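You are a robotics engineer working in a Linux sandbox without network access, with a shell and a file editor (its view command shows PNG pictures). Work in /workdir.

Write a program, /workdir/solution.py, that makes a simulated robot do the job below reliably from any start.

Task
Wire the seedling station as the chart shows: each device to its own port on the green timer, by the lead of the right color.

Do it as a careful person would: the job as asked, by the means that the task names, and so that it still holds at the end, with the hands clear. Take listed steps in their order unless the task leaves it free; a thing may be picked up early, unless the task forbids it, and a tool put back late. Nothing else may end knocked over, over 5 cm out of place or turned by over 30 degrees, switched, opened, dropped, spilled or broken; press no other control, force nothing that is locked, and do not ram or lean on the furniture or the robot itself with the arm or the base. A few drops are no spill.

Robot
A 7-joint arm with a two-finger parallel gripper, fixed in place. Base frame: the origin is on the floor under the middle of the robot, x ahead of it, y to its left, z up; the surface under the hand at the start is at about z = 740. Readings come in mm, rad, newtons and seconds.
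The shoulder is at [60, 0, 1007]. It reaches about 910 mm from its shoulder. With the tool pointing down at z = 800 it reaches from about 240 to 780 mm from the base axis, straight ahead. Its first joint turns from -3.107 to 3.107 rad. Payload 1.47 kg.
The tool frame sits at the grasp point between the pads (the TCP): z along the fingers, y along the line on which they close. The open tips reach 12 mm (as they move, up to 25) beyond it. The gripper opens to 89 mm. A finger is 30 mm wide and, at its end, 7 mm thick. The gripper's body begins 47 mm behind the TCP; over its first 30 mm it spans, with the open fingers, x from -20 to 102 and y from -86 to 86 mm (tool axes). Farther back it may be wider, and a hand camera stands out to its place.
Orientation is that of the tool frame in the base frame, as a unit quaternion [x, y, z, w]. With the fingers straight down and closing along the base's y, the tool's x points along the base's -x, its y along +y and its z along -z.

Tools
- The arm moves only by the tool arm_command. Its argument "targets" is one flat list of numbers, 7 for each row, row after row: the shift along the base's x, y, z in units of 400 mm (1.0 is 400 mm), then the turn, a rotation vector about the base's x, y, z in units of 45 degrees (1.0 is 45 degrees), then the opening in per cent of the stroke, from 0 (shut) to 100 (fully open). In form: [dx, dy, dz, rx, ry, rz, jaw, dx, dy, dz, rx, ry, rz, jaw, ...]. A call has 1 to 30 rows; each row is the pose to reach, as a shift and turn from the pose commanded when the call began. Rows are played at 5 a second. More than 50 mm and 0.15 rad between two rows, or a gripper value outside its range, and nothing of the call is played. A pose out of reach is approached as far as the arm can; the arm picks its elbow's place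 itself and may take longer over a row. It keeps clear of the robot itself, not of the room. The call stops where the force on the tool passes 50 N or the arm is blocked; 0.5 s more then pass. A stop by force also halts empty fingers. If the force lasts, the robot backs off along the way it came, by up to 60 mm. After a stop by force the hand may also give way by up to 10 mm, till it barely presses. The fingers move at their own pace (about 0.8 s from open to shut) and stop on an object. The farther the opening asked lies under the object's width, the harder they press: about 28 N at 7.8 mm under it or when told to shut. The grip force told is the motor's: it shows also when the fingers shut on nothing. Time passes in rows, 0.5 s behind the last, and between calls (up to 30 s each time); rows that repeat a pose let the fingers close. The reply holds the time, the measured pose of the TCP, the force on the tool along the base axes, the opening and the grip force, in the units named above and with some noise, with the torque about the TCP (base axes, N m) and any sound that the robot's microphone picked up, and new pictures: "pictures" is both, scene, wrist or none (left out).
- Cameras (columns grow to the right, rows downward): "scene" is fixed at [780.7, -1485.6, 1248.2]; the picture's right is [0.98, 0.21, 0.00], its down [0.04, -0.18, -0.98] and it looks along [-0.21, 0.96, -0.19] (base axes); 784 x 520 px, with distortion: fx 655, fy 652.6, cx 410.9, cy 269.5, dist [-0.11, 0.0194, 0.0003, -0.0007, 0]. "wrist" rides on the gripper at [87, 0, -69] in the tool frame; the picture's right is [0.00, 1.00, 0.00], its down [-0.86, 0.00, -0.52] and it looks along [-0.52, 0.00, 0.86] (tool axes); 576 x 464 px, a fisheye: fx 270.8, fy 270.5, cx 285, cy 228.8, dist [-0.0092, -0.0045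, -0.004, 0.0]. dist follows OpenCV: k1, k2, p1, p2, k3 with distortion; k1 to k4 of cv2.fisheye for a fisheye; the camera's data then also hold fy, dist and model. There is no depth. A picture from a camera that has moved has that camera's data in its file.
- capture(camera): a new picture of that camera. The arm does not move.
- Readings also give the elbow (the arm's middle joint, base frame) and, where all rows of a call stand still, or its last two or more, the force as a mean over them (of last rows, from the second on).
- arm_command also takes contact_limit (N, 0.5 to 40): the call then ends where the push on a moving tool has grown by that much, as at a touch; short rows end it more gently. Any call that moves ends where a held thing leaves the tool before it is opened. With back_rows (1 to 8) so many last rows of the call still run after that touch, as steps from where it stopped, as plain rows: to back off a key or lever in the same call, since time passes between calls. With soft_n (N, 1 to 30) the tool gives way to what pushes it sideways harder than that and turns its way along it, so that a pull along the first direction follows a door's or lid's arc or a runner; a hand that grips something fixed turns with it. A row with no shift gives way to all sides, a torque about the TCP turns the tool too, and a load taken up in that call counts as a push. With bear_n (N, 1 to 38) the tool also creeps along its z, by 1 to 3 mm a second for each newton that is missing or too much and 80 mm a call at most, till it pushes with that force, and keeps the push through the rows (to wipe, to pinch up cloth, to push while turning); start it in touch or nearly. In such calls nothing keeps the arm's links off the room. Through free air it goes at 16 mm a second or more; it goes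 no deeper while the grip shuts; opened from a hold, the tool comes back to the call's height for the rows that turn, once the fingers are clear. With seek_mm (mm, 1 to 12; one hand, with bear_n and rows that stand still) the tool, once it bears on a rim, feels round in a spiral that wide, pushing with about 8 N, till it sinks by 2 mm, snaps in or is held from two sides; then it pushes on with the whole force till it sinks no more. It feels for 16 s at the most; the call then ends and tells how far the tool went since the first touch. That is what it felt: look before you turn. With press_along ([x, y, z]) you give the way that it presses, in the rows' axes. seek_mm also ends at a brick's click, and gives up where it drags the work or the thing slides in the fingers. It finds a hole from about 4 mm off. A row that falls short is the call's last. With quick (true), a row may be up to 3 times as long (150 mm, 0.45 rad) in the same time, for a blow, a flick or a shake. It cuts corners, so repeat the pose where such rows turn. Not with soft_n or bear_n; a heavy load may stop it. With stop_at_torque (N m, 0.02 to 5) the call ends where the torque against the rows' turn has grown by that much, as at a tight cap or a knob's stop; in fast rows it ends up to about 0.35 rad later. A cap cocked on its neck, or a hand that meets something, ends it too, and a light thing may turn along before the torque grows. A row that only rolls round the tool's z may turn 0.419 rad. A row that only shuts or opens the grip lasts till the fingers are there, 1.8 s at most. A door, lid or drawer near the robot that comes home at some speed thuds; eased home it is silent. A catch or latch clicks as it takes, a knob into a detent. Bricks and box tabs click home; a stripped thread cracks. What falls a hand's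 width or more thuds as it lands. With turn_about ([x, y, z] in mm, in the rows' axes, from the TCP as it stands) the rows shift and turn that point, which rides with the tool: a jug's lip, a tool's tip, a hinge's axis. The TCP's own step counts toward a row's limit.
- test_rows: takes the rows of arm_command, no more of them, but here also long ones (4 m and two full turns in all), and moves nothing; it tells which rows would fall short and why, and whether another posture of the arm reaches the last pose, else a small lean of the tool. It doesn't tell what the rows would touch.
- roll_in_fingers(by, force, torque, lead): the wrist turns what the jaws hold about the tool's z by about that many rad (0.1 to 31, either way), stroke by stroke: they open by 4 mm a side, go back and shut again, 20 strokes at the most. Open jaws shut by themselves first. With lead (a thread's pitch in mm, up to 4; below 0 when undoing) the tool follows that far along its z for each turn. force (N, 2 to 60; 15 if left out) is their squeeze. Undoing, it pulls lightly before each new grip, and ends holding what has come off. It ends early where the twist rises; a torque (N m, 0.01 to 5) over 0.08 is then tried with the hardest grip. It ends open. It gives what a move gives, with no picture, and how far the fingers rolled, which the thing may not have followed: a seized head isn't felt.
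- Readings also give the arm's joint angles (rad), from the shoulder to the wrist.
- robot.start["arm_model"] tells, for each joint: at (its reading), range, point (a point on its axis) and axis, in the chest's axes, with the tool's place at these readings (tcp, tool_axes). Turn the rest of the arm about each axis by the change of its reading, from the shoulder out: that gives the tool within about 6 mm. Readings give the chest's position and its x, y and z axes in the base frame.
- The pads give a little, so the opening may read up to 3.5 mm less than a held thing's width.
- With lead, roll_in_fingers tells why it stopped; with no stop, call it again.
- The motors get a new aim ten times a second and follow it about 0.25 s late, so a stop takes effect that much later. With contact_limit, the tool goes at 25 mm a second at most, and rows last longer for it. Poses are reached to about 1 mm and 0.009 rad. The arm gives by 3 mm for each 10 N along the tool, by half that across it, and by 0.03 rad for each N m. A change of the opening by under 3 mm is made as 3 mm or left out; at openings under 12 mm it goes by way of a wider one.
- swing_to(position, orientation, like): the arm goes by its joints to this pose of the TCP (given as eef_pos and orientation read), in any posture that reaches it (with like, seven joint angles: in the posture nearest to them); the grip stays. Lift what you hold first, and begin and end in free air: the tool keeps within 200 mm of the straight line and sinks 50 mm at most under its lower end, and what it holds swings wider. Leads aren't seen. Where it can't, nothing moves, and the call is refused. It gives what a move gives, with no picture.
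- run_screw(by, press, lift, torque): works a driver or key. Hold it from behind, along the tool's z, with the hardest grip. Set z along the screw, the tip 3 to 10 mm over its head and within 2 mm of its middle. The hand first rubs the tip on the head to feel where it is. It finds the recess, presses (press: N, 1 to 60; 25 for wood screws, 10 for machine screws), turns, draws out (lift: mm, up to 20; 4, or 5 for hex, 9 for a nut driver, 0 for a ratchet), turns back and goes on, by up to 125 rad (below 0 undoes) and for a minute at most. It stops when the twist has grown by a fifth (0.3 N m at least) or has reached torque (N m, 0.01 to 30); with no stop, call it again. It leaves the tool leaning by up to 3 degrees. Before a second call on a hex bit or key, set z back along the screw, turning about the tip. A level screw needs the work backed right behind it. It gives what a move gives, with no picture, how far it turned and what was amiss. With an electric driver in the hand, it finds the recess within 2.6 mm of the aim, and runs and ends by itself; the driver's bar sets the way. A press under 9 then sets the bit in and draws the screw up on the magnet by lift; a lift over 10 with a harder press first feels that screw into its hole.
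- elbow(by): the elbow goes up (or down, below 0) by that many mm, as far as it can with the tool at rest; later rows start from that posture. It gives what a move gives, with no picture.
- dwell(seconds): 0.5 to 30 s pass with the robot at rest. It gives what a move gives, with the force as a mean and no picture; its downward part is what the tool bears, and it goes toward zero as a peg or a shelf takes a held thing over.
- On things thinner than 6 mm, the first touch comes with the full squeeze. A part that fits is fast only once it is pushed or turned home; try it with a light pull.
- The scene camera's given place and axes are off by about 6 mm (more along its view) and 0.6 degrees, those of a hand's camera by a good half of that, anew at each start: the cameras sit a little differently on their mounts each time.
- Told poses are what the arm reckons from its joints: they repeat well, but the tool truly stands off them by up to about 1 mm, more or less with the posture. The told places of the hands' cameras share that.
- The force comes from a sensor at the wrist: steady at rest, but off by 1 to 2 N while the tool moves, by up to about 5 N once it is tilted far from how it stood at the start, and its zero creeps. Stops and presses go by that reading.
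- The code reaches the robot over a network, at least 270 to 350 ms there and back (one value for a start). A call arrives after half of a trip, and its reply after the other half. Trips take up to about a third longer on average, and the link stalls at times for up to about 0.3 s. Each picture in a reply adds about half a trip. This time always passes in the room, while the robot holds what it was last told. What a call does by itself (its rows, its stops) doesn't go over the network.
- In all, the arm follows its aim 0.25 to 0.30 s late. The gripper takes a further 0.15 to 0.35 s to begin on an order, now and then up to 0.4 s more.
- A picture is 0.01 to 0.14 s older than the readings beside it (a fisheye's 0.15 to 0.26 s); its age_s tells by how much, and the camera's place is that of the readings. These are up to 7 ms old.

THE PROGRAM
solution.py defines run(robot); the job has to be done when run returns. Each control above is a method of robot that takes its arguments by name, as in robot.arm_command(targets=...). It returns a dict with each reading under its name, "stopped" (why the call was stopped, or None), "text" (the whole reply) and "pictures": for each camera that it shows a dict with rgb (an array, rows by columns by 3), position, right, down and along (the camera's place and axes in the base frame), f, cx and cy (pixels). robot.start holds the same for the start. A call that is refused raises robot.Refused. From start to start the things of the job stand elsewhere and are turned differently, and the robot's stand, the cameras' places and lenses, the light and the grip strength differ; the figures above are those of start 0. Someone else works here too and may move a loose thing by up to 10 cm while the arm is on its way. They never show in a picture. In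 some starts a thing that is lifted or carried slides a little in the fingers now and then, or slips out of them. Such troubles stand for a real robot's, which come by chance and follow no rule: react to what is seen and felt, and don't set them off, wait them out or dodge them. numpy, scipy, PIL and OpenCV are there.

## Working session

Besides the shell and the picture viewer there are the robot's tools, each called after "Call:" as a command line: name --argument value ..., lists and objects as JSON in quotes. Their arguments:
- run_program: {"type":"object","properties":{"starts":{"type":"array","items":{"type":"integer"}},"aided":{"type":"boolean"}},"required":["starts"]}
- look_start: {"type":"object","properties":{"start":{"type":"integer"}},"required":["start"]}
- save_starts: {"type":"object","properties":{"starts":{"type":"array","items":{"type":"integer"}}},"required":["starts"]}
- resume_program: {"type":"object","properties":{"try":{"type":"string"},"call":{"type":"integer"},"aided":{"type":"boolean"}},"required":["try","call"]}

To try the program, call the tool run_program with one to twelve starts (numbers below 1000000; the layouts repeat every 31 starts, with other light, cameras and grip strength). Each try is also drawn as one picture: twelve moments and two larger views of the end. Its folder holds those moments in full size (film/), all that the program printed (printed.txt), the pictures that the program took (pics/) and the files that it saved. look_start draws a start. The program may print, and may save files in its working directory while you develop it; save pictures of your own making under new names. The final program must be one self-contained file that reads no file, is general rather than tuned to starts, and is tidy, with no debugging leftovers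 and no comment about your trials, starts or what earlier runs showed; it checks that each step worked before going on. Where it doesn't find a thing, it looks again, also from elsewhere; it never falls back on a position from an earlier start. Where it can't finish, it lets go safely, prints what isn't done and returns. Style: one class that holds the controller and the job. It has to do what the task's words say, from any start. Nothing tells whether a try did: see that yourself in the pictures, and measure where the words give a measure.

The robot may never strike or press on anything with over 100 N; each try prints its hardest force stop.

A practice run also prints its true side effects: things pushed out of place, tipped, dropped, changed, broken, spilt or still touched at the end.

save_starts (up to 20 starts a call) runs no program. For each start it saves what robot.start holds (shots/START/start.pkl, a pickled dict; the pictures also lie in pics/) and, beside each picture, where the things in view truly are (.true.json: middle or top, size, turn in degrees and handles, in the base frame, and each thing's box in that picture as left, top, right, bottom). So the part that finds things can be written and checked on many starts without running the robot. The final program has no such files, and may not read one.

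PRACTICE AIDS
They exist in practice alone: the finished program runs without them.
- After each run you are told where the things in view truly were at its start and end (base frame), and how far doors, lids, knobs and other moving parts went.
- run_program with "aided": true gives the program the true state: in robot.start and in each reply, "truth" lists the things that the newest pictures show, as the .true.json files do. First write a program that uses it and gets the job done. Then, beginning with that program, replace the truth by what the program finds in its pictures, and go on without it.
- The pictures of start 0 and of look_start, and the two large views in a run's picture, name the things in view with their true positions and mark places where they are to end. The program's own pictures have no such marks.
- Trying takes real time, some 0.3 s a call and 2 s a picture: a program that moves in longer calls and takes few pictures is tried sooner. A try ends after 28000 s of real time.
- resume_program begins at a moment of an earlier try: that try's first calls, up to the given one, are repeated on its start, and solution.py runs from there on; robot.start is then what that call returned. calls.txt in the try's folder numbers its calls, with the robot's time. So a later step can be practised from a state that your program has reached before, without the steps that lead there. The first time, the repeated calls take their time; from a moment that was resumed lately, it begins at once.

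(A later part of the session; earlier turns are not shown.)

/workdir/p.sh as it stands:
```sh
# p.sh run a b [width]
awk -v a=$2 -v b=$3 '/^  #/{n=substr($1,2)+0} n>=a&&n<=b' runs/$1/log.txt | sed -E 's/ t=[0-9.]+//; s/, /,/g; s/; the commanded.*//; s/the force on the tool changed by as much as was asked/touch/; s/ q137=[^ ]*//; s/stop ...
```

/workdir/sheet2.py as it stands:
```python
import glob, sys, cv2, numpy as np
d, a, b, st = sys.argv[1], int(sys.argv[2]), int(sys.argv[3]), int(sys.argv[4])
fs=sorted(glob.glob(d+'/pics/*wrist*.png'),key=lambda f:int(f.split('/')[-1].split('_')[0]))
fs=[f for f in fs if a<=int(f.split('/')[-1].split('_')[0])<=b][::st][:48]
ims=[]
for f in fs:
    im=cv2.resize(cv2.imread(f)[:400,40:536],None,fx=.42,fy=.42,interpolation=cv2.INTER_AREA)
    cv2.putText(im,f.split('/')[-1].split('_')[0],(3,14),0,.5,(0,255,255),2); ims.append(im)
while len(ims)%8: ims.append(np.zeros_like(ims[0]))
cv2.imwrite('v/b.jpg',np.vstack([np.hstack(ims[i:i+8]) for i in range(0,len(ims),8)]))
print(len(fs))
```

```bash
cd /workdir && cp solution_v12.py solution.py && d=$(ls runs | tail -1) && echo $d && sed -E 's/TRUE.*//; s/, /,/g; s/; the commanded.*//' runs/$d/log.txt | cut -c1-240; python sheet2.py runs/$d 0 99999 1; ls runs/$d/pics | grep png
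```

```text
043_start633
>> draw_in_slack
  #1 arm_ t=1004.0 at=[-120.0,-190.1,279.6,-57.3,0.1,0.0] F=[0.2,0.1,0.6] w=26.8 q137=-1.8,2.4,-2.2  
  #2 swin t=1008.2 at=[-119.7,-189.8,280.1,-57.1,-0.1,-0.0] F=[-0.1,0.1,0.4] w=26.8 q137=0.6,-0.3,-2.5  
  #3 arm_ t=1015.1 at=[-103.3,21.4,167.7,71.2,0.2,0.1] F=[-0.1,0.0,0.5] w=26.8 q137=0.1,0.8,1.7  
  #4 arm_ t=1017.0 at=[-99.8,57.3,150.1,33.2,-0.1,-0.1] F=[0.2,-0.2,0.5] w=26.8 q137=-0.0,1.0,2.4  
  #5 arm_ t=1019.0 at=[-99.7,57.2,150.2,33.2,0.0,-0.2] F=[0.1,-0.1,0.4] w=88.7 q137=-0.0,1.0,2.4 PIC 
SLACK yellow 0 seen 1.0 [-10. 124.] []
SLACK red 17 seen 1.0 [-10. 124.] [([-184.0,108.0,5.0,46.0,0.0,0.0],np.float64(2.0)),([-186.0,14.0,5.0,135.0,0.0,0.0],np.float64(2.0)),([-186.0,14.0,5.0,315.0,0.0,0.0],np.float64(2.1))]
SLACK blue 0 seen 1.0 [-10. 124.] []
SLACK white 0 seen 1.0 [-10. 124.] []
  #6 arm_ t=1021.4 at=[-184.5,107.8,64.8,46.1,0.2,0.1] F=[0.4,-0.6,0.6] w=22.4 q137=0.4,1.0,2.3  
>> take
  #7 elbo t=1022.9 at=[-184.4,107.9,64.7,46.3,0.2,0.1] F=[0.2,-0.2,0.4] w=22.4 q137=0.8,0.5,2.6  out of reach,approached as far as the arm can: row 1
  #8 arm_ t=1024.4 at=[-184.1,109.1,30.2,46.3,-0.2,0.1] F=[0.1,-0.1,0.6] w=22.4 q137=0.8,0.5,2.6  
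  #9 arm_ t=1027.0 at=[-184.0,108.2,4.7,46.3,-0.3,0.0] F=[0.2,0.1,0.7] w=22.4 q137=0.7,0.6,2.7  stopped in row 8: the force on the tool changed by as much as was asked
  #10 arm_ t=1028.0 at=[-184.5,107.9,5.5,46.3,-0.2,0.1] F=[0.1,-0.4,0.3] w=22.4 q137=0.7,0.6,2.7  
  #11 arm_ t=1030.1 at=[-184.4,108.0,5.7,46.3,-0.2,0.1] F=[-0.2,0.1,0.8] w=3.2 q137=0.7,0.6,2.7  
<< take True
  #12 elbo t=1031.2 at=[-184.4,108.0,5.7,46.3,-0.2,0.1] F=[-0.4,0.4,0.9] w=3.2 q137=0.7,0.6,2.7  out of reach,approached as far as the arm can: row 1
  #13 arm_ t=1033.0 at=[-184.6,108.5,29.3,46.1,0.2,0.1] F=[0.3,0.1,0.4] w=3.2 q137=0.8,0.5,2.6  
  #14 elbo t=1034.1 at=[-184.5,108.6,29.2,46.3,0.2,0.1] F=[0.1,-0.6,0.3] w=3.2 q137=0.8,0.5,2.6  out of reach,approached as far as the arm can: row 1
  #15 arm_ t=1038.5 at=[-95.3,107.8,30.4,46.2,0.2,-0.3] F=[-0.4,-0.5,0.3] w=3.2 q137=0.6,0.5,2.7  
>> set_down
  #16 arm_ t=1040.3 at=[-94.8,107.8,5.8,46.2,0.2,-0.3] F=[-0.1,-0.1,1.0] w=3.2 q137=0.6,0.5,2.8  
<< set_down 
  #17 arm_ t=1042.2 at=[-94.9,107.8,6.1,46.3,-0.2,-0.4] F=[-0.1,-0.2,0.6] w=30.4 q137=0.6,0.5,2.8  
  #18 arm_ t=1052.4 at=[-95.0,109.6,240.1,46.1,0.2,0.2] F=[0.1,-0.4,0.3] w=30.4 q137=0.7,0.4,2.5  
  #19 elbo t=1053.5 at=[-95.0,109.9,239.8,46.3,0.2,0.2] F=[-0.1,-0.1,0.3] w=30.4 q137=0.7,0.4,2.5  out of reach,approached as far as the arm can: row 1
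  #20 arm_ t=1055.0 at=[-100.0,57.0,149.9,32.8,0.0,0.0] F=[0.4,-0.2,0.5] w=30.4 q137=0.6,0.4,2.7  
  #21 arm_ t=1057.0 at=[-100.4,56.7,150.3,32.8,0.1,-0.1] F=[0.1,-0.1,0.4] w=88.3 q137=0.6,0.4,2.7 PIC 
SLACK yellow 0 seen 1.0 [-10. 124.] []
SLACK red 15 seen 1.0 [-10. 124.] [([-181.0,16.0,5.0,131.0,0.0,0.0],np.float64(2.4)),([-180.0,15.0,5.0,132.0,0.0,0.0],np.float64(2.5)),([-181.0,16.0,5.0,311.0,0.0,0.0],np.float64(2.5))]
SLACK blue 0 seen 1.0 [-10. 124.] []
SLACK white 0 seen 1.0 [-10. 124.] []
  #22 arm_ t=1061.3 at=[-181.3,16.1,65.4,131.3,0.0,0.0] F=[-0.1,-0.1,0.6] w=22.0 q137=0.9,0.1,1.0  
>> take
  #23 arm_ t=1062.8 at=[-180.4,16.4,29.6,131.3,0.0,-0.1] F=[-0.1,-0.1,0.5] w=22.0 q137=0.9,0.1,1.0  
  #24 arm_ t=1065.4 at=[-180.4,16.2,4.9,131.3,0.0,-0.1] F=[0.3,-0.4,2.0] w=22.0 q137=0.9,0.1,1.0  stopped in row 8: the force on the tool changed by as much as was asked
  #25 arm_ t=1066.4 at=[-180.4,16.1,5.9,131.3,0.0,-0.1] F=[-0.1,-0.4,0.5] w=22.0 q137=0.9,0.1,1.0  
  #26 arm_ t=1068.5 at=[-180.6,15.9,5.8,131.3,-0.1,0.1] F=[0.1,-0.2,0.5] w=3.2 q137=0.9,0.1,1.0  
<< take True
  #27 arm_ t=1070.3 at=[-181.4,16.0,29.5,131.3,-0.1,0.1] F=[0.1,-0.1,0.3] w=3.2 q137=0.9,0.1,1.0  
  #28 arm_ t=1074.6 at=[-94.1,15.5,30.1,131.4,-0.1,0.2] F=[-0.4,-0.3,0.3] w=3.2 q137=0.8,0.1,1.0  
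>> set_down
  #29 arm_ t=1076.4 at=[-94.5,15.5,6.5,131.3,-0.1,0.1] F=[-0.3,-0.6,1.2] w=3.2 q137=0.8,0.1,1.0  
<< set_down 
  #30 arm_ t=1078.2 at=[-94.7,15.5,6.6,131.3,0.1,-0.3] F=[-0.2,-0.6,1.0] w=30.0 q137=0.8,0.1,1.0  
  #31 arm_ t=1088.4 at=[-94.8,14.5,239.5,131.3,-0.1,0.1] F=[-0.0,-0.3,0.3] w=30.4 q137=0.8,0.1,0.9  
  #32 arm_ t=1091.9 at=[-100.2,57.3,149.8,32.8,-0.0,0.2] F=[0.1,0.3,0.3] w=30.4 q137=0.6,0.4,2.7  
  #33 arm_ t=1094.0 at=[-100.4,57.0,149.9,32.8,-0.0,0.2] F=[0.1,-0.0,0.4] w=88.7 q137=0.6,0.4,2.7 PIC 
SLACK yellow 0 seen 1.0 [-10. 124.] []
SLACK red 23 seen 1.0 [-10. 124.] [([-193.0,58.0,5.0,87.0,0.0,0.0],np.float64(1.6)),([-190.0,70.0,5.0,60.0,0.0,0.0],np.float64(1.7)),([-193.0,58.0,5.0,267.0,0.0,0.0],np.float64(1.8))]
SLACK blue 0 seen 1.0 [-10. 124.] []
SLACK white 0 seen 1.0 [-10. 124.] []
  #34 arm_ t=1097.3 at=[-193.9,57.4,64.6,87.0,0.3,0.2] F=[-0.1,-0.2,0.5] w=21.7 q137=0.9,0.3,1.8  
>> take
  #35 arm_ t=1098.8 at=[-192.6,58.0,29.9,86.8,0.1,-0.3] F=[0.1,0.2,0.7] w=21.7 q137=0.8,0.3,1.8  
  #36 arm_ t=1101.4 at=[-192.7,57.6,4.7,86.9,-0.4,-0.0] F=[0.2,-0.1,0.5] w=21.7 q137=0.8,0.3,1.8  stopped in row 8: the force on the tool changed by as much as was asked
  #37 arm_ t=1102.4 at=[-193.1,56.9,5.8,86.9,-0.3,-0.1] F=[0.3,-0.1,0.4] w=21.7 q137=0.8,0.3,1.8  
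  #38 arm_ t=1104.2 at=[-192.6,57.6,5.8,86.9,-0.4,-0.0] F=[0.2,-0.1,0.4] w=3.2 q137=0.8,0.3,1.8  
<< take True
  #39 elbo t=1105.4 at=[-192.6,57.6,5.8,86.9,-0.4,-0.0] F=[0.3,-0.3,0.4] w=3.2 q137=0.8,0.3,1.8  out of reach,approached as far as the arm can: row 1
  #40 arm_ t=1107.2 at=[-193.6,57.6,29.7,87.0,0.0,0.3] F=[0.1,-0.2,-0.1] w=3.2 q137=0.8,0.3,1.8  
  #41 elbo t=1108.3 at=[-193.6,57.4,29.5,87.0,-0.1,0.3] F=[-0.1,-0.2,0.3] w=3.2 q137=0.8,0.3,1.8  out of reach,approached as far as the arm can: row 1
  #42 arm_ t=1113.1 at=[-95.5,57.0,29.7,87.1,0.1,-0.2] F=[-1.0,-0.3,0.2] w=3.2 q137=0.7,0.3,1.8  
>> set_down
  #43 arm_ t=1114.8 at=[-95.4,57.7,7.0,87.0,0.1,-0.3] F=[-0.2,-0.1,1.7] w=3.2 q137=0.7,0.3,1.9  
<< set_down 
  #44 arm_ t=1116.7 at=[-95.6,57.6,6.6,87.0,0.1,-0.3] F=[-0.5,-0.6,1.0] w=30.0 q137=0.7,0.3,1.9  
  #45 arm_ t=1126.9 at=[-96.9,57.0,240.4,87.0,0.4,0.0] F=[0.3,-0.1,0.6] w=30.4 q137=0.7,0.3,1.7  
  #46 arm_ t=1129.3 at=[-99.8,57.7,148.9,33.0,-0.2,-0.1] F=[0.1,-0.0,0.0] w=30.4 q137=0.6,0.4,2.7  
  #47 arm_ t=1131.4 at=[-99.7,57.7,149.3,33.1,-0.2,-0.1] F=[0.0,-0.0,0.4] w=88.7 q137=0.6,0.4,2.7 PIC 
SLACK yellow 0 seen 1.0 [-10. 124.] []
SLACK red 0 seen 1.0 [-10. 124.] []
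SLACK blue 0 seen 1.0 [-10. 124.] []
SLACK white 4 seen 1.0 [-10. 124.] []
<< draw_in_slack 
>> inspect
  #48 elbo t=1133.0 at=[-99.7,57.7,149.3,33.1,-0.2,-0.1] F=[0.1,-0.2,0.4] w=88.7 q137=0.6,0.4,2.7  out of reach,approached as far as the arm can: row 1
  #49 arm_ t=1138.2 at=[-118.2,129.2,110.7,-180.0,0.1,0.3] F=[0.1,-0.1,0.3] w=30.4 q137=1.0,0.3,0.4 PIC 
  #50 arm_ t=1140.8 at=[-118.5,-130.4,109.2,-180.0,-0.1,-0.1] F=[0.1,-0.6,0.3] w=30.4 q137=0.7,-0.2,-0.3 PIC 
  #51 arm_ t=1143.4 at=[-117.5,56.8,110.3,-180.0,0.1,-0.1] F=[0.1,0.4,0.3] w=30.4 q137=0.9,0.1,0.2 PIC 
  #52 arm_ t=1145.4 at=[-118.1,187.9,109.9,-180.0,0.1,-0.1] F=[0.2,0.5,0.4] w=30.4 q137=1.0,0.4,0.5 PIC 
  #53 arm_ t=1148.2 at=[-117.6,-49.3,109.9,179.9,-0.1,0.3] F=[0.1,-0.7,0.2] w=30.4 q137=0.8,-0.1,-0.0 PIC 
  #54 arm_ t=1151.3 at=[-118.4,267.4,109.8,179.9,-0.0,-0.1] F=[0.1,0.3,0.4] w=30.4 q137=1.1,0.4,0.7 PIC 
  #55 arm_ t=1154.1 at=[-117.7,3.8,110.4,179.9,0.0,-0.3] F=[0.1,-0.7,0.4] w=30.4 q137=0.8,0.0,0.1 PIC 
  #56 arm_ t=1156.1 at=[-118.5,-127.6,110.1,-180.0,0.2,0.2] F=[0.2,-0.7,0.3] w=30.4 q137=0.7,-0.2,-0.2 PIC 
  #57 arm_ t=1158.7 at=[-117.7,108.4,110.1,-180.0,0.0,0.1] F=[0.2,0.3,0.2] w=30.4 q137=0.9,0.2,0.3 PIC 
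  #58 arm_ t=1161.5 at=[-117.9,-207.7,109.5,-180.0,0.0,0.0] F=[0.2,-0.7,0.3] w=30.4 q137=0.6,-0.3,-0.5 PIC 
>> reseat
>> unplug
  #59 elbo t=1162.8 at=[-117.8,-207.3,109.6,-180.0,0.0,0.0] F=[0.3,-0.1,0.1] w=30.4 q137=0.6,-0.3,-0.5  out of reach,approached as far as the arm can: row 1
  #60 arm_ t=1169.1 at=[-70.8,-76.8,150.5,-0.0,14.8,0.1] F=[0.0,0.3,0.1] w=30.4 q137=0.4,0.3,2.8  
  #61 arm_ t=1170.5 at=[-32.7,-78.4,68.6,0.1,14.7,0.1] F=[-0.1,-0.1,0.4] w=30.4 q137=0.3,0.3,2.8  
  #62 arm_ t=1172.9 at=[-24.6,-78.0,40.0,0.0,15.1,-0.2] F=[0.1,-0.0,0.4] w=30.4 q137=0.3,0.3,2.9  
  #63 arm_ t=1175.0 at=[-24.6,-78.3,40.2,-0.1,15.2,-0.2] F=[0.0,-0.4,0.4] w=16.0 q137=0.3,0.3,2.9  
  #64 arm_ t=1178.2 at=[-48.6,-78.5,39.7,0.0,15.2,-0.2] F=[0.1,-0.1,0.4] w=16.0 q137=0.3,0.3,2.8  heard: pop
<< unplug True
>> insert
  #65 arm_ t=1179.9 at=[-41.1,-77.9,40.8,0.0,15.2,-0.2] F=[0.1,-0.0,0.3] w=16.0 q137=0.3,0.3,2.9  
>> push_home
  #66 arm_ t=1181.8 at=[-32.8,-78.4,40.4,-0.0,14.8,-0.0] F=[0.6,-1.3,0.4] w=16.0 q137=0.3,0.3,2.9  stopped in row 6: the force on the tool changed by as much as was asked
  #67 arm_ t=1183.0 at=[-33.2,-78.3,40.4,-0.0,14.8,-0.0] F=[0.3,-1.8,0.4] w=16.0 q137=0.3,0.3,2.9  
  #68 arm_ t=1184.5 at=[-31.8,-78.4,40.5,0.1,14.7,0.1] F=[-2.7,-0.2,2.4] w=16.0 q137=0.3,0.3,2.9  
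  #69 arm_ t=1185.9 at=[-31.0,-78.4,40.3,-0.0,15.0,0.2] F=[-4.4,-0.7,1.2] w=16.0 q137=0.3,0.3,2.9  
  #70 arm_ t=1187.4 at=[-29.6,-78.3,40.4,-0.2,14.8,0.1] F=[-7.2,-0.2,1.5] w=16.0 q137=0.3,0.3,2.9  
  #71 arm_ t=1188.8 at=[-29.2,-78.2,40.5,-0.1,14.5,0.1] F=[-9.3,0.2,1.3] w=16.0 q137=0.3,0.3,2.9  
  #72 arm_ t=1190.2 at=[-28.8,-78.7,40.4,0.3,14.6,-0.2] F=[-11.1,-0.6,0.1] w=16.0 q137=0.3,0.3,2.9  
  #73 arm_ t=1191.7 at=[-27.9,-78.1,40.5,-0.4,14.7,0.3] F=[-16.0,-0.4,2.8] w=16.0 q137=0.3,0.3,2.9  
  #74 arm_ t=1193.1 at=[-27.7,-78.4,40.6,0.0,14.4,0.1] F=[-16.9,-0.4,0.4] w=16.0 q137=0.3,0.3,2.9  
  #75 arm_ t=1194.5 at=[-24.0,-78.3,40.5,0.1,14.8,-0.0] F=[-13.9,-0.2,-2.6] w=16.0 q137=0.3,0.3,2.9  heard: snap
  #76 arm_ t=1196.2 at=[-24.0,-78.3,40.3,0.0,15.1,0.4] F=[-0.9,-0.8,2.3] w=16.0 q137=0.3,0.3,2.9  
<< push_home True
  #77 arm_ t=1198.2 at=[-24.0,-78.3,40.3,0.0,15.1,0.4] F=[0.2,-0.2,0.7] w=26.8 q137=0.3,0.3,2.9  
  #78 arm_ t=1207.0 at=[-75.9,-79.5,232.9,6.3,0.2,-0.1] F=[-0.1,-0.1,0.5] w=26.8 q137=0.3,0.3,2.8  
<< insert True
<< reseat 
>> reseat
>> unplug
  #79 elbo t=1208.1 at=[-76.0,-79.6,232.8,6.3,0.1,-0.0] F=[-0.1,-0.2,0.4] w=26.8 q137=0.3,0.3,2.8  out of reach,approached as far as the arm can: row 1
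  #80 arm_ t=1215.0 at=[-71.6,118.4,180.6,-132.6,9.3,0.1] F=[-0.0,-0.1,0.2] w=26.8 q137=0.9,0.3,-0.4  
  #81 arm_ t=1219.4 at=[-70.6,236.4,150.3,0.1,14.8,-0.3] F=[0.3,-0.0,0.7] w=26.8 q137=1.1,0.4,-2.3  
  #82 arm_ t=1221.0 at=[-70.5,236.3,150.3,0.0,14.8,-0.3] F=[0.1,-0.1,0.4] w=30.0 q137=1.1,0.4,-2.3  
  #83 arm_ t=1222.4 at=[-32.0,236.7,69.3,-0.0,15.0,0.1] F=[0.2,0.2,0.4] w=30.0 q137=1.1,0.2,-2.2  
  #84 arm_ t=1225.0 at=[-25.4,236.3,39.8,0.1,15.0,0.2] F=[0.1,0.1,0.4] w=30.0 q137=1.2,0.2,-2.1  
  #85 arm_ t=1226.8 at=[-25.2,236.3,39.8,-0.0,15.2,0.1] F=[-0.0,0.1,0.4] w=16.0 q137=1.2,0.2,-2.1  
  #86 arm_ t=1230.0 at=[-49.2,236.6,39.8,-0.0,15.3,0.0] F=[0.2,-0.2,0.3] w=16.0 q137=1.2,0.2,-2.1  heard: pop
<< unplug True
>> insert
  #87 arm_ t=1231.9 at=[-40.7,236.8,39.7,-0.0,15.2,0.1] F=[0.0,-0.2,0.2] w=16.0 q137=1.2,0.2,-2.1  
>> push_home
  #88 arm_ t=1233.6 at=[-34.3,236.4,40.2,0.1,14.5,-0.1] F=[-0.2,0.4,0.3] w=16.0 q137=1.2,0.2,-2.1  stopped in row 5: the force on the tool changed by as much as was asked
  #89 arm_ t=1234.8 at=[-34.2,236.4,40.2,0.1,14.5,-0.1] F=[-0.3,-0.0,0.4] w=16.0 q137=1.2,0.2,-2.1  
  #90 arm_ t=1236.3 at=[-33.4,236.3,39.9,0.2,14.9,0.0] F=[-3.4,0.4,-0.4] w=16.0 q137=1.2,0.2,-2.1  
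  #91 arm_ t=1237.7 at=[-32.4,236.2,39.9,0.2,14.9,-0.1] F=[-6.1,-0.4,1.0] w=16.0 q137=1.2,0.2,-2.1  
  #92 arm_ t=1239.2 at=[-31.7,236.4,40.0,0.0,14.8,-0.2] F=[-9.2,0.0,1.0] w=16.0 q137=1.2,0.2,-2.1  
  #93 arm_ t=1240.6 at=[-31.4,236.4,40.2,0.0,14.6,-0.3] F=[-11.3,-0.5,1.0] w=16.0 q137=1.2,0.2,-2.1  
  #94 arm_ t=1242.0 at=[-30.4,236.5,40.2,-0.1,14.6,-0.1] F=[-14.1,-0.6,1.9] w=16.0 q137=1.2,0.2,-2.1  
  #95 arm_ t=1243.5 at=[-30.0,236.3,40.1,0.2,15.0,0.1] F=[-17.1,-1.2,0.4] w=16.0 q137=1.1,0.2,-2.1  
  #96 arm_ t=1244.9 at=[-29.5,236.5,40.1,0.2,14.6,-0.1] F=[-19.7,-0.8,0.4] w=16.0 q137=1.1,0.2,-2.1  
  #97 arm_ t=1246.3 at=[-29.0,236.7,40.1,-0.1,14.7,-0.1] F=[-23.5,-0.9,1.9] w=16.0 q137=1.1,0.2,-2.1  
  #98 arm_ t=1247.8 at=[-28.7,236.4,40.0,-0.1,14.4,-0.1] F=[-25.5,-0.3,1.4] w=16.0 q137=1.1,0.2,-2.1  
  #99 arm_ t=1249.2 at=[-24.6,236.5,40.0,0.1,14.8,0.2] F=[-21.3,0.3,-2.1] w=16.0 q137=1.1,0.2,-2.1  heard: snap
  #100 arm_ t=1251.0 at=[-24.6,236.6,39.8,0.1,15.1,-0.1] F=[-0.5,0.4,0.4] w=16.0 q137=1.1,0.2,-2.1  
<< push_home True
  #101 arm_ t=1252.8 at=[-24.6,236.6,39.7,0.1,15.1,-0.1] F=[0.1,-0.0,0.4] w=26.8 q137=1.1,0.2,-2.1  
  #102 arm_ t=1261.7 at=[-76.4,236.2,233.7,0.2,0.3,0.0] F=[0.4,-0.3,0.3] w=26.8 q137=1.1,0.3,-2.6  
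<< insert True
<< reseat 
>> reseat
>> unplug
  #103 arm_ t=1263.9 at=[-70.9,-25.7,149.1,0.1,14.8,0.2] F=[-0.1,-0.2,0.3] w=26.8 q137=1.0,-0.2,-3.0  
  #104 arm_ t=1265.5 at=[-70.8,-25.4,149.3,0.1,14.8,0.1] F=[0.0,-0.0,0.3] w=30.0 q137=1.0,-0.2,-3.0  
  #105 arm_ t=1266.9 at=[-31.9,-25.5,68.9,-0.5,14.8,-2.0] F=[0.1,-0.1,0.5] w=30.0 q137=1.1,-0.3,-3.0  
  #106 arm_ t=1269.3 at=[-24.8,-25.9,40.1,0.1,15.0,-2.0] F=[-0.3,0.0,0.3] w=30.0 q137=1.1,-0.3,-3.0  
  #107 arm_ t=1271.4 at=[-24.9,-26.5,40.1,-0.1,14.9,-2.1] F=[0.1,-1.3,0.7] w=16.0 q137=1.1,-0.3,-3.0  
  #108 arm_ t=1274.6 at=[-48.9,-25.6,40.1,0.1,15.0,-2.0] F=[0.4,-0.1,0.4] w=16.0 q137=1.0,-0.3,-3.0  heard: pop
<< unplug True
>> insert
  #109 arm_ t=1276.3 at=[-40.8,-26.1,40.1,0.1,15.0,-2.0] F=[0.2,-0.2,0.4] w=16.0 q137=1.0,-0.3,-3.0  
>> push_home
  #110 arm_ t=1278.2 at=[-30.3,-26.3,40.0,0.1,15.0,-2.0] F=[2.6,-0.4,0.3] w=16.0 q137=1.0,-0.3,-3.0  stopped in row 6: the force on the tool changed by as much as was asked
  #111 arm_ t=1279.4 at=[-30.4,-26.2,40.0,-0.1,15.1,-2.0] F=[2.4,-1.0,0.3] w=16.0 q137=1.0,-0.3,-3.0  
  #112 arm_ t=1280.9 at=[-30.4,-26.2,40.2,0.1,14.6,-2.0] F=[-2.1,-1.0,0.4] w=16.0 q137=1.0,-0.3,-3.0  
  #113 arm_ t=1282.3 at=[-30.1,-26.3,40.0,-0.1,14.9,-2.1] F=[-6.0,-0.4,1.5] w=16.0 q137=1.0,-0.3,-3.0  
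  #114 arm_ t=1283.7 at=[-28.9,-26.6,40.2,0.1,14.6,-2.0] F=[-8.6,0.1,1.4] w=16.0 q137=1.0,-0.3,-3.0  
  #115 arm_ t=1285.2 at=[-28.0,-26.7,40.1,0.2,14.7,-2.1] F=[-11.4,-0.1,1.1] w=16.0 q137=1.0,-0.3,-3.0  
  #116 arm_ t=1286.6 at=[-25.4,-26.9,39.9,0.1,15.0,-1.9] F=[-9.1,-0.6,-1.8] w=16.0 q137=1.0,-0.3,-3.0  heard: snap
  #117 arm_ t=1288.2 at=[-25.4,-27.0,39.8,0.2,15.1,-1.8] F=[0.9,0.6,0.2] w=16.0 q137=1.0,-0.3,-3.1  
<< push_home True
  #118 arm_ t=1290.1 at=[-26.6,-26.9,40.0,0.2,15.1,-1.8] F=[1.1,0.4,-0.1] w=26.8 q137=1.0,-0.3,-3.1  
  #119 arm_ t=1298.9 at=[-78.4,-21.3,233.2,-14.5,0.1,-0.4] F=[0.1,-0.1,0.2] w=26.8 q137=1.0,-0.2,-2.8  
<< insert True
<< reseat 
>> reseat
>> unplug
  #120 arm_ t=1305.7 at=[-72.8,-108.5,179.6,124.8,9.4,0.0] F=[-0.1,-0.2,0.3] w=26.8 q137=0.4,0.1,0.6  
  #121 arm_ t=1310.1 at=[-70.1,-157.0,150.3,-0.0,15.1,0.2] F=[0.2,-0.2,0.4] w=26.8 q137=0.2,0.2,2.5  
  #122 arm_ t=1311.7 at=[-70.0,-156.9,150.5,-0.0,15.1,0.2] F=[0.0,-0.0,0.4] w=30.0 q137=0.2,0.2,2.5  
  #123 arm_ t=1313.1 at=[-32.5,-157.0,68.5,0.0,14.9,-0.3] F=[-0.1,-0.1,0.1] w=30.0 q137=0.2,0.3,2.6  
  #124 arm_ t=1315.6 at=[-24.1,-158.4,40.9,-0.0,15.2,0.1] F=[0.1,-0.1,0.8] w=30.0 q137=0.2,0.3,2.6  
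< truncated lines 184-477 >
...14.7,181.9,139.5,9.0,0.1] F=[-0.1,0.1,0.3] w=26.8 q137=0.4,0.1,0.4  
  #331 arm_ t=1818.2 at=[-70.5,-236.0,150.2,0.1,15.1,0.1] F=[-0.1,0.4,0.6] w=26.8 q137=0.2,0.0,2.4  
  #332 arm_ t=1819.8 at=[-69.5,-236.2,150.4,0.2,15.1,0.1] F=[0.0,0.3,0.5] w=30.0 q137=0.2,0.0,2.4  
  #333 arm_ t=1821.3 at=[-32.7,-236.6,68.6,-0.2,14.7,-0.2] F=[0.2,0.1,0.2] w=30.0 q137=0.2,0.1,2.4  
  #334 arm_ t=1823.7 at=[-24.5,-236.4,40.3,0.2,15.1,0.2] F=[-0.1,0.1,0.5] w=30.0 q137=0.2,0.1,2.3  
  #335 arm_ t=1825.7 at=[-24.5,-236.8,40.6,0.2,15.5,-0.1] F=[-0.1,-0.4,0.7] w=16.3 q137=0.2,0.1,2.3  
  #336 arm_ t=1829.0 at=[-48.3,-236.3,40.6,0.2,15.3,-0.0] F=[0.1,-0.0,0.4] w=16.3 q137=0.2,0.1,2.2  heard: pop
<< unplug True
>> insert
  #337 arm_ t=1830.6 at=[-41.2,-237.0,39.8,-0.1,14.8,-0.0] F=[0.0,0.2,0.4] w=16.3 q137=0.2,0.1,2.3  
>> push_home
  #338 arm_ t=1832.5 at=[-32.8,-236.7,40.2,-0.0,14.9,0.0] F=[0.4,0.5,1.1] w=16.3 q137=0.2,0.1,2.3  stopped in row 6: the force on the tool changed by as much as was asked
  #339 arm_ t=1833.7 at=[-33.1,-236.8,40.2,-0.0,14.9,0.0] F=[0.2,0.3,1.2] w=16.3 q137=0.2,0.1,2.3  
  #340 arm_ t=1835.2 at=[-31.8,-236.6,40.5,-0.3,14.5,-0.0] F=[-2.6,-0.7,0.5] w=16.3 q137=0.2,0.1,2.3  
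  #341 arm_ t=1836.6 at=[-30.7,-237.0,40.4,0.1,15.0,0.1] F=[-4.7,-0.4,0.5] w=16.3 q137=0.2,0.1,2.3  
  #342 arm_ t=1838.0 at=[-29.5,-236.9,40.2,-0.1,14.7,0.1] F=[-6.9,-0.1,0.5] w=16.3 q137=0.2,0.1,2.3  
  #343 arm_ t=1839.5 at=[-28.6,-236.9,40.0,0.1,15.1,0.2] F=[-9.7,-0.3,0.9] w=16.3 q137=0.2,0.1,2.3  
  #344 arm_ t=1840.9 at=[-27.8,-236.8,40.3,-0.2,14.7,0.1] F=[-12.4,0.7,1.4] w=16.3 q137=0.2,0.1,2.3  
  #345 arm_ t=1842.3 at=[-24.7,-237.1,40.3,0.1,15.0,-0.4] F=[-9.9,-0.4,-0.5] w=16.3 q137=0.2,0.1,2.3  heard: snap
  #346 arm_ t=1844.0 at=[-24.7,-236.9,40.3,-0.2,15.0,-0.1] F=[-0.7,-0.4,0.6] w=16.3 q137=0.2,0.1,2.3  
<< push_home True
  #347 arm_ t=1845.6 at=[-24.7,-236.9,40.3,-0.2,15.0,-0.1] F=[-0.1,0.1,0.5] w=27.2 q137=0.2,0.1,2.3  
  #348 arm_ t=1854.4 at=[-76.1,-236.0,233.5,-0.1,0.3,0.4] F=[0.3,0.1,0.3] w=27.2 q137=0.2,0.1,2.6  
<< insert True
<< reseat 
<< inspect False
>> draw_in_slack
  #349 arm_ t=1857.0 at=[-100.1,57.1,149.6,32.9,-0.0,-0.4] F=[0.0,0.1,0.2] w=27.2 q137=0.5,0.5,2.6  
  #350 arm_ t=1859.0 at=[-100.2,57.5,149.5,32.9,0.0,-0.3] F=[0.1,0.1,0.4] w=88.7 q137=0.5,0.5,2.6 PIC 
SLACK yellow 0 seen 1.0 [-10. 124.] []
SLACK red 0 seen 1.0 [-10. 124.] []
SLACK blue 0 seen 1.0 [-10. 124.] []
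SLACK white 0 seen 1.0 [-10. 124.] []
<< draw_in_slack 
>> inspect
  #351 elbo t=1860.7 at=[-100.2,57.5,149.5,32.9,0.0,-0.3] F=[0.0,0.0,0.2] w=88.7 q137=0.5,0.5,2.6  out of reach,approached as far as the arm can: row 1
  #352 arm_ t=1865.9 at=[-117.8,129.6,109.7,-179.7,-0.2,0.1] F=[0.1,0.1,0.4] w=30.0 q137=0.9,0.3,0.4 PIC 
  #353 arm_ t=1868.7 at=[-118.4,-130.3,110.5,-180.0,0.0,0.0] F=[0.1,-0.6,0.5] w=30.0 q137=0.7,-0.2,-0.3 PIC 
  #354 arm_ t=1871.7 at=[-117.8,187.9,109.7,-180.0,-0.1,0.0] F=[0.1,0.6,0.5] w=30.0 q137=1.0,0.4,0.5 PIC 
  #355 arm_ t=1873.9 at=[-118.3,55.9,110.5,179.9,0.3,0.0] F=[0.0,-0.5,0.4] w=30.0 q137=0.9,0.1,0.2 PIC 
  #356 arm_ t=1875.9 at=[-117.8,-48.0,109.6,179.9,0.3,0.0] F=[0.1,-0.3,0.5] w=30.0 q137=0.8,-0.1,-0.1 PIC 
  #357 arm_ t=1877.7 at=[-118.0,4.1,109.5,179.8,-0.4,-0.2] F=[-0.1,0.5,0.4] w=30.0 q137=0.8,0.0,0.1 PIC 
  #358 arm_ t=1879.9 at=[-118.2,-128.3,110.4,-179.9,0.1,0.2] F=[0.1,-0.6,0.5] w=30.0 q137=0.7,-0.2,-0.3 PIC 
  #359 arm_ t=1882.5 at=[-117.4,108.9,110.3,-179.8,-0.1,0.0] F=[0.0,0.6,0.5] w=30.0 q137=0.9,0.2,0.3 PIC 
  #360 arm_ t=1885.5 at=[-118.5,-207.2,109.7,-179.8,-0.1,0.0] F=[-0.0,-0.3,0.5] w=30.0 q137=0.6,-0.3,-0.5 PIC 
>> reseat
>> unplug
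  #361 elbo t=1886.8 at=[-118.4,-207.0,109.8,-179.8,-0.1,0.0] F=[0.1,-0.1,0.4] w=30.0 q137=0.6,-0.3,-0.5  out of reach,approached as far as the arm can: row 1
  #362 arm_ t=1893.0 at=[-69.6,-78.2,149.8,-0.4,15.5,-0.1] F=[0.0,0.0,0.7] w=30.0 q137=0.4,0.3,2.8  
  #363 arm_ t=1894.4 at=[-32.7,-77.2,69.4,0.3,14.8,-0.1] F=[0.0,0.0,0.6] w=30.0 q137=0.3,0.3,2.8  
  #364 arm_ t=1896.9 at=[-26.5,-78.8,39.8,-0.3,14.9,-0.1] F=[-0.1,0.1,0.6] w=30.0 q137=0.3,0.3,2.9  
  #365 arm_ t=1898.9 at=[-26.6,-78.6,40.0,-0.2,14.8,-0.2] F=[-0.2,0.2,0.7] w=16.0 q137=0.3,0.3,2.9  
  #366 arm_ t=1902.2 at=[-50.3,-78.3,39.4,-0.2,15.0,-0.1] F=[0.3,-0.0,0.7] w=16.0 q137=0.3,0.3,2.8  heard: pop
<< unplug True
>> insert
  #367 arm_ t=1904.0 at=[-40.8,-78.2,40.3,-0.2,14.8,-0.2] F=[-0.0,0.3,0.4] w=16.0 q137=0.3,0.3,2.9  
>> push_home
  #368 arm_ t=1905.8 at=[-35.3,-78.4,39.4,0.1,15.2,0.3] F=[0.0,0.3,0.3] w=16.0 q137=0.3,0.3,2.8  stopped in row 5: the force on the tool changed by as much as was asked
  #369 arm_ t=1907.0 at=[-35.5,-78.2,40.3,0.2,15.2,0.3] F=[-0.0,0.1,0.5] w=16.0 q137=0.3,0.3,2.8  
  #370 arm_ t=1908.5 at=[-33.9,-78.7,39.8,0.2,14.9,0.3] F=[-2.3,-0.7,0.4] w=16.0 q137=0.3,0.3,2.9  
  #371 arm_ t=1909.9 at=[-32.5,-78.5,40.0,-0.2,14.9,-0.0] F=[-5.9,-0.1,0.4] w=16.0 q137=0.3,0.3,2.9  
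  #372 arm_ t=1911.3 at=[-31.7,-78.6,40.1,-0.1,14.6,-0.1] F=[-7.2,0.8,0.5] w=16.0 q137=0.3,0.3,2.9  
  #373 arm_ t=1912.8 at=[-30.6,-78.5,40.0,-0.2,14.5,-0.0] F=[-11.0,-0.3,1.2] w=16.0 q137=0.3,0.3,2.9  
  #374 arm_ t=1914.2 at=[-30.0,-78.7,40.0,0.2,14.5,-0.1] F=[-13.9,0.6,1.2] w=16.0 q137=0.3,0.3,2.9  
  #375 arm_ t=1915.7 at=[-29.4,-78.4,39.8,-0.2,14.9,0.1] F=[-16.2,-0.4,0.7] w=16.0 q137=0.3,0.3,2.9  
  #376 arm_ t=1917.2 at=[-25.9,-78.4,40.1,0.1,14.8,0.2] F=[-13.4,0.9,-0.2] w=16.0 q137=0.3,0.3,2.9  heard: snap
  #377 arm_ t=1918.8 at=[-25.8,-78.4,40.1,-0.0,14.9,0.2] F=[-4.7,0.4,1.2] w=16.0 q137=0.3,0.3,2.9  
<< push_home True
  #378 arm_ t=1920.8 at=[-25.9,-78.4,40.0,-0.0,14.9,0.2] F=[-0.3,0.3,0.3] w=26.8 q137=0.3,0.3,2.9  
  #379 arm_ t=1929.7 at=[-76.7,-79.0,233.8,6.4,0.2,-0.2] F=[0.1,0.4,0.6] w=26.8 q137=0.3,0.3,2.8  
<< insert True
<< reseat 
>> reseat
>> unplug
  #380 elbo t=1930.8 at=[-76.7,-79.0,233.6,6.4,0.2,-0.2] F=[-0.1,0.4,0.3] w=26.8 q137=0.3,0.3,2.8  out of reach,approached as far as the arm can: row 1
  #381 arm_ t=1932.4 at=[-70.2,-26.5,149.4,-0.0,15.0,-0.0] F=[0.1,-0.4,0.7] w=26.8 q137=0.4,0.4,2.9  
  #382 arm_ t=1933.9 at=[-70.0,-25.8,149.4,-0.0,15.0,0.1] F=[0.0,0.3,0.4] w=30.0 q137=0.4,0.4,2.9  
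  #383 arm_ t=1935.4 at=[-31.6,-27.4,69.0,-0.2,14.7,2.0] F=[0.0,0.1,0.4] w=30.0 q137=0.3,0.5,2.9  
  #384 arm_ t=1937.8 at=[-24.9,-25.7,39.6,0.3,15.1,1.7] F=[0.2,0.2,0.3] w=30.0 q137=0.3,0.5,3.1  
  #385 arm_ t=1939.6 at=[-24.9,-25.9,39.8,0.3,15.4,2.1] F=[0.4,-0.4,0.6] w=16.3 q137=0.3,0.5,3.0  
  #386 arm_ t=1942.9 at=[-49.1,-25.6,39.9,0.4,15.5,2.1] F=[-0.1,0.2,0.6] w=16.3 q137=0.3,0.5,2.9  heard: pop
<< unplug True
>> insert
  #387 arm_ t=1944.7 at=[-41.1,-26.4,40.1,-0.1,14.7,1.9] F=[-0.0,0.1,0.5] w=16.3 q137=0.3,0.5,3.0  
>> push_home
  #388 arm_ t=1946.8 at=[-29.5,-26.0,40.1,-0.2,14.8,1.9] F=[3.8,-0.3,0.4] w=16.3 q137=0.3,0.5,3.0  stopped in row 7: the force on the tool changed by as much as was asked
  #389 arm_ t=1948.0 at=[-29.5,-26.0,40.1,-0.2,14.8,1.9] F=[3.7,-0.4,0.4] w=16.3 q137=0.3,0.5,3.0  
  #390 arm_ t=1949.5 at=[-29.6,-25.9,39.9,-0.1,14.9,2.2] F=[-3.1,-0.4,2.0] w=16.3 q137=0.3,0.5,3.0  
  #391 arm_ t=1950.9 at=[-29.5,-26.2,40.1,0.2,14.8,2.1] F=[-5.9,-0.5,-0.0] w=16.3 q137=0.3,0.5,3.0  
  #392 arm_ t=1952.4 at=[-28.3,-26.4,40.2,0.1,14.6,2.0] F=[-9.0,-0.7,1.3] w=16.3 q137=0.3,0.5,3.0  
  #393 arm_ t=1953.8 at=[-26.8,-25.8,40.3,-0.3,14.8,1.9] F=[-9.4,0.3,-0.2] w=16.3 q137=0.3,0.5,3.1  
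  #394 arm_ t=1955.2 at=[-25.2,-26.1,40.0,0.1,15.1,1.8] F=[-9.4,-0.3,-0.1] w=16.3 q137=0.3,0.5,3.1  heard: snap
  #395 arm_ t=1956.9 at=[-25.2,-25.9,39.8,-0.2,15.3,1.8] F=[3.0,-1.1,0.5] w=16.3 q137=0.3,0.5,3.1  
<< push_home True
  #396 arm_ t=1958.5 at=[-26.6,-25.5,40.2,-0.2,15.3,1.8] F=[0.8,0.0,-0.4] w=27.2 q137=0.3,0.5,3.0  
  #397 arm_ t=1967.3 at=[-79.3,-31.7,232.6,14.1,0.1,0.4] F=[0.1,0.1,0.3] w=27.2 q137=0.3,0.4,2.7  
<< insert True
<< reseat 
>> reseat
>> unplug
  #398 elbo t=1968.5 at=[-79.4,-31.3,232.3,14.1,0.1,0.4] F=[0.1,0.4,0.5] w=27.2 q137=0.3,0.4,2.7  out of reach,approached as far as the arm can: row 1
  #399 arm_ t=1970.1 at=[-70.6,-157.5,150.4,0.1,14.9,0.2] F=[0.1,0.3,0.6] w=27.2 q137=0.2,0.2,2.5  
  #400 arm_ t=1971.7 at=[-70.6,-157.4,150.5,-0.3,14.8,0.1] F=[0.0,0.3,0.5] w=30.0 q137=0.2,0.2,2.5  
  #401 arm_ t=1973.1 at=[-31.2,-157.8,68.8,0.3,15.0,-0.1] F=[0.1,0.1,0.4] w=30.0 q137=0.2,0.3,2.6  
  #402 arm_ t=1975.5 at=[-24.1,-157.6,39.7,-0.2,15.2,-0.0] F=[0.2,0.2,0.5] w=30.0 q137=0.2,0.3,2.6  
  #403 arm_ t=1977.5 at=[-24.3,-157.5,39.7,-0.2,15.0,0.0] F=[-0.2,0.2,0.5] w=16.0 q137=0.2,0.3,2.6  
  #404 arm_ t=1980.8 at=[-48.9,-156.9,40.0,-0.3,15.1,-0.0] F=[0.4,0.4,0.5] w=16.0 q137=0.2,0.3,2.5  heard: pop
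<< unplug True
>> insert
  #405 arm_ t=1982.6 at=[-40.9,-158.1,39.9,0.2,15.0,-0.0] F=[-0.1,0.3,0.4] w=16.0 q137=0.2,0.3,2.5  
>> push_home
  #406 arm_ t=1984.6 at=[-32.7,-157.2,39.6,-0.2,15.1,-0.1] F=[0.0,0.1,0.5] w=16.0 q137=0.2,0.3,2.6  stopped in row 6: the force on the tool changed by as much as was asked
  #407 arm_ t=1985.8 at=[-32.8,-157.2,39.6,-0.2,15.1,-0.1] F=[-0.0,0.2,0.4] w=16.0 q137=0.2,0.3,2.6  
  #408 arm_ t=1987.2 at=[-32.2,-157.4,40.0,0.2,14.4,0.2] F=[-2.6,0.0,0.5] w=16.0 q137=0.2,0.3,2.6  
  #409 arm_ t=1988.7 at=[-31.1,-157.3,40.2,-0.3,14.5,0.1] F=[-5.1,0.9,1.2] w=16.0 q137=0.2,0.3,2.6  
  #410 arm_ t=1990.1 at=[-30.5,-157.7,39.8,0.1,14.8,0.1] F=[-6.9,-0.8,-0.2] w=16.0 q137=0.2,0.3,2.6  
  #411 arm_ t=1991.5 at=[-29.4,-157.3,39.9,0.1,14.8,0.2] F=[-10.2,-0.0,0.4] w=16.0 q137=0.2,0.3,2.6  
  #412 arm_ t=1993.0 at=[-28.7,-157.5,39.7,-0.2,15.0,0.0] F=[-13.4,0.2,1.2] w=16.0 q137=0.2,0.3,2.6  
  #413 arm_ t=1994.4 at=[-28.2,-157.5,39.8,-0.2,14.9,0.1] F=[-15.7,0.7,1.3] w=16.0 q137=0.2,0.3,2.6  
  #414 arm_ t=1995.8 at=[-24.3,-157.3,40.0,-0.2,14.9,0.1] F=[-12.5,0.0,-1.7] w=16.0 q137=0.2,0.3,2.6  heard: snap
  #415 arm_ t=1998.3 at=[-24.3,-157.4,40.2,0.1,14.5,-0.1] F=[0.5,0.2,0.4] w=16.0 q137=0.2,0.3,2.6  
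<< push_home True
  #416 arm_ t=2000.7 at=[-24.4,-157.4,40.0,-0.0,14.8,0.3] F=[0.2,0.1,-0.3] w=26.8 q137=0.2,0.3,2.6  
  #417 arm_ t=2009.5 at=[-75.5,-158.7,234.4,0.0,-0.0,-0.1] F=[-0.0,-0.1,0.7] w=26.8 q137=0.1,0.3,2.7  
<< insert True
<< reseat 
>> reseat
>> unplug
  #418 arm_ t=2016.4 at=[-72.3,-14.1,182.0,-139.4,9.1,0.0] F=[0.0,0.1,0.4] w=26.8 q137=0.7,0.2,-0.6  
  #419 arm_ t=2021.1 at=[-69.9,78.4,150.3,-0.0,15.0,0.1] F=[0.0,0.3,0.2] w=26.8 q137=1.2,-0.1,-2.7  
  #420 arm_ t=2022.6 at=[-70.1,78.3,150.2,-0.0,14.8,0.1] F=[0.0,0.2,0.4] w=30.0 q137=1.2,-0.1,-2.7  
  #421 arm_ t=2024.1 at=[-33.0,78.1,68.7,-0.1,15.2,-0.2] F=[0.1,0.3,0.3] w=30.0 q137=1.1,-0.1,-2.7  
  #422 arm_ t=2026.5 at=[-25.3,77.9,40.7,0.1,14.9,0.0] F=[-0.1,0.3,0.3] w=30.0 q137=1.1,-0.1,-2.7  
  #423 arm_ t=2028.3 at=[-25.6,77.6,40.5,-0.0,14.9,0.0] F=[-0.5,-0.8,0.5] w=16.0 q137=1.1,-0.1,-2.7  
  #424 arm_ t=2031.6 at=[-48.9,78.4,40.3,-0.0,14.9,0.0] F=[0.1,0.4,0.5] w=16.0 q137=1.1,-0.1,-2.6  heard: pop
<< unplug True
>> insert
  #425 arm_ t=2033.2 at=[-41.2,77.4,39.8,-0.0,14.9,0.0] F=[0.0,0.3,0.4] w=16.0 q137=1.1,-0.1,-2.6  
>> push_home
  #426 arm_ t=2035.0 at=[-34.8,77.6,40.3,-0.0,15.0,0.1] F=[-0.4,-0.4,1.0] w=16.0 q137=1.1,-0.1,-2.6  stopped in row 5: the force on the tool changed by as much as was asked
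  #427 arm_ t=2036.2 at=[-35.0,77.7,40.3,-0.0,15.0,0.1] F=[-0.2,-0.6,1.3] w=16.0 q137=1.1,-0.1,-2.6  
  #428 arm_ t=2037.7 at=[-33.8,77.5,40.4,-0.2,14.9,-0.3] F=[-2.2,-0.6,0.6] w=16.0 q137=1.1,-0.1,-2.6  
  #429 arm_ t=2039.1 at=[-32.7,77.5,40.6,0.3,14.8,0.0] F=[-5.1,-0.6,0.7] w=16.0 q137=1.1,-0.1,-2.7  
  #430 arm_ t=2040.5 at=[-31.6,77.6,40.5,0.1,14.8,-0.0] F=[-7.4,-0.0,0.5] w=16.0 q137=1.1,-0.1,-2.7  
  #431 arm_ t=2042.0 at=[-30.8,77.2,40.6,0.1,14.6,0.0] F=[-9.8,0.4,0.7] w=16.0 q137=1.1,-0.1,-2.7  
  #432 arm_ t=2043.4 at=[-29.9,77.3,40.7,0.2,14.8,0.1] F=[-12.9,-0.0,1.5] w=16.0 q137=1.1,-0.1,-2.7  
  #433 arm_ t=2044.8 at=[-29.6,77.5,40.8,0.0,14.8,-0.4] F=[-16.2,0.7,1.5] w=16.0 q137=1.1,-0.1,-2.6  
  #434 arm_ t=2046.2 at=[-25.3,77.8,40.5,0.1,15.0,0.1] F=[-12.1,0.6,-1.3] w=16.0 q137=1.1,-0.1,-2.7  heard: snap
  #435 arm_ t=2047.9 at=[-25.4,77.8,40.5,-0.1,15.0,-0.4] F=[-2.6,-1.4,0.6] w=16.0 q137=1.1,-0.1,-2.6  
<< push_home True
  #436 arm_ t=2049.9 at=[-24.9,78.3,40.4,-0.1,15.0,-0.4] F=[-1.3,-0.5,0.6] w=26.8 q137=1.1,-0.1,-2.6  
  #437 arm_ t=2058.7 at=[-77.5,80.0,233.5,-0.2,0.1,0.2] F=[0.1,0.1,0.6] w=26.8 q137=1.1,-0.1,-2.8  
<< insert True
<< reseat 
>> reseat
>> unplug
  #438 arm_ t=2065.6 at=[-72.1,-113.6,182.1,139.6,9.1,0.1] F=[0.1,0.2,0.4] w=26.8 q137=0.4,0.1,0.4  
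  #439 arm_ t=2070.2 at=[-70.2,-236.8,150.2,-0.0,14.9,0.0] F=[-0.5,0.4,0.4] w=26.8 q137=0.2,0.0,2.4  
  #440 arm_ t=2071.8 at=[-70.2,-236.8,150.0,0.1,14.9,0.0] F=[-0.2,0.3,0.5] w=30.0 q137=0.2,0.0,2.4  
  #441 arm_ t=2073.2 at=[-31.7,-236.5,69.5,0.2,15.2,-0.1] F=[-0.2,0.1,0.6] w=30.0 q137=0.2,0.1,2.3  
  #442 arm_ t=2075.6 at=[-24.8,-236.5,39.4,0.2,15.2,-0.1] F=[-0.2,0.4,0.7] w=30.0 q137=0.2,0.1,2.3  
  #443 arm_ t=2077.5 at=[-25.2,-236.8,39.2,-0.3,15.1,-0.1] F=[-0.2,0.1,0.5] w=16.3 q137=0.2,0.1,2.3  
  #444 arm_ t=2080.7 at=[-49.0,-236.6,39.3,-0.3,15.1,-0.1] F=[0.1,0.1,0.7] w=16.3 q137=0.2,0.1,2.3  heard: pop
<< unplug True
>> insert
  #445 arm_ t=2082.6 at=[-41.0,-236.1,40.3,0.2,15.2,-0.1] F=[-0.1,0.2,0.4] w=16.3 q137=0.2,0.1,2.3  
>> push_home
  #446 arm_ t=2084.7 at=[-30.6,-237.0,39.6,0.1,14.5,0.2] F=[1.6,0.1,0.3] w=16.3 q137=0.2,0.1,2.3  stopped in row 7: the force on the tool changed by as much as was asked
  #447 arm_ t=2085.9 at=[-30.5,-237.0,39.6,0.1,14.6,0.2] F=[2.5,0.0,0.4] w=16.3 q137=0.2,0.1,2.3  
  #448 arm_ t=2087.3 at=[-30.5,-237.0,39.5,0.0,14.6,-0.1] F=[-2.1,-0.3,-0.0] w=16.3 q137=0.2,0.1,2.3  
  #449 arm_ t=2088.8 at=[-30.1,-236.9,39.3,-0.2,15.0,0.2] F=[-6.7,0.3,0.6] w=16.3 q137=0.2,0.1,2.3  
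  #450 arm_ t=2090.2 at=[-29.5,-237.1,39.4,-0.1,14.8,0.4] F=[-9.6,1.0,1.0] w=16.3 q137=0.2,0.1,2.3  
  #451 arm_ t=2091.6 at=[-28.7,-237.0,39.3,0.1,14.7,0.0] F=[-11.4,0.4,0.4] w=16.3 q137=0.2,0.1,2.3  
  #452 arm_ t=2093.1 at=[-26.0,-236.7,39.5,-0.3,14.9,0.1] F=[-10.0,-1.0,-1.1] w=16.3 q137=0.2,0.1,2.3  heard: snap
  #453 arm_ t=2094.7 at=[-25.7,-236.9,39.4,-0.2,15.1,-0.1] F=[1.9,-1.4,0.4] w=16.3 q137=0.2,0.1,2.3  
<< push_home True
  #454 arm_ t=2096.3 at=[-26.6,-236.4,39.5,-0.2,15.1,-0.1] F=[0.2,-0.1,-0.2] w=27.2 q137=0.2,0.1,2.3  
  #455 arm_ t=2105.2 at=[-80.1,-235.8,233.6,-0.4,0.0,0.1] F=[-0.1,0.4,0.3] w=27.2 q137=0.2,0.1,2.6  
<< insert True
<< reseat 
<< inspect False
  #456 arm_ t=2106.4 at=[-119.9,-235.9,259.6,-0.3,0.0,0.1] F=[-0.2,0.2,0.2] w=27.2 q137=0.2,0.0,2.6  
36
443_wrist.png
460_wrist.png
472_wrist.png
487_wrist.png
489_wrist.png
490_wrist.png
491_wrist.png
492_wrist.png
493_wrist.png
494_wrist.png
495_wrist.png
496_wrist.png
497_wrist.png
498_wrist.png
626_wrist.png
642_wrist.png
644_wrist.png
645_wrist.png
646_wrist.png
647_wrist.png
648_wrist.png
649_wrist.png
650_wrist.png
651_wrist.png
652_wrist.png
653_wrist.png
799_wrist.png
801_wrist.png
802_wrist.png
803_wrist.png
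804_wrist.png
805_wrist.png
806_wrist.png
807_wrist.png
808_wrist.png
809_wrist.png
```

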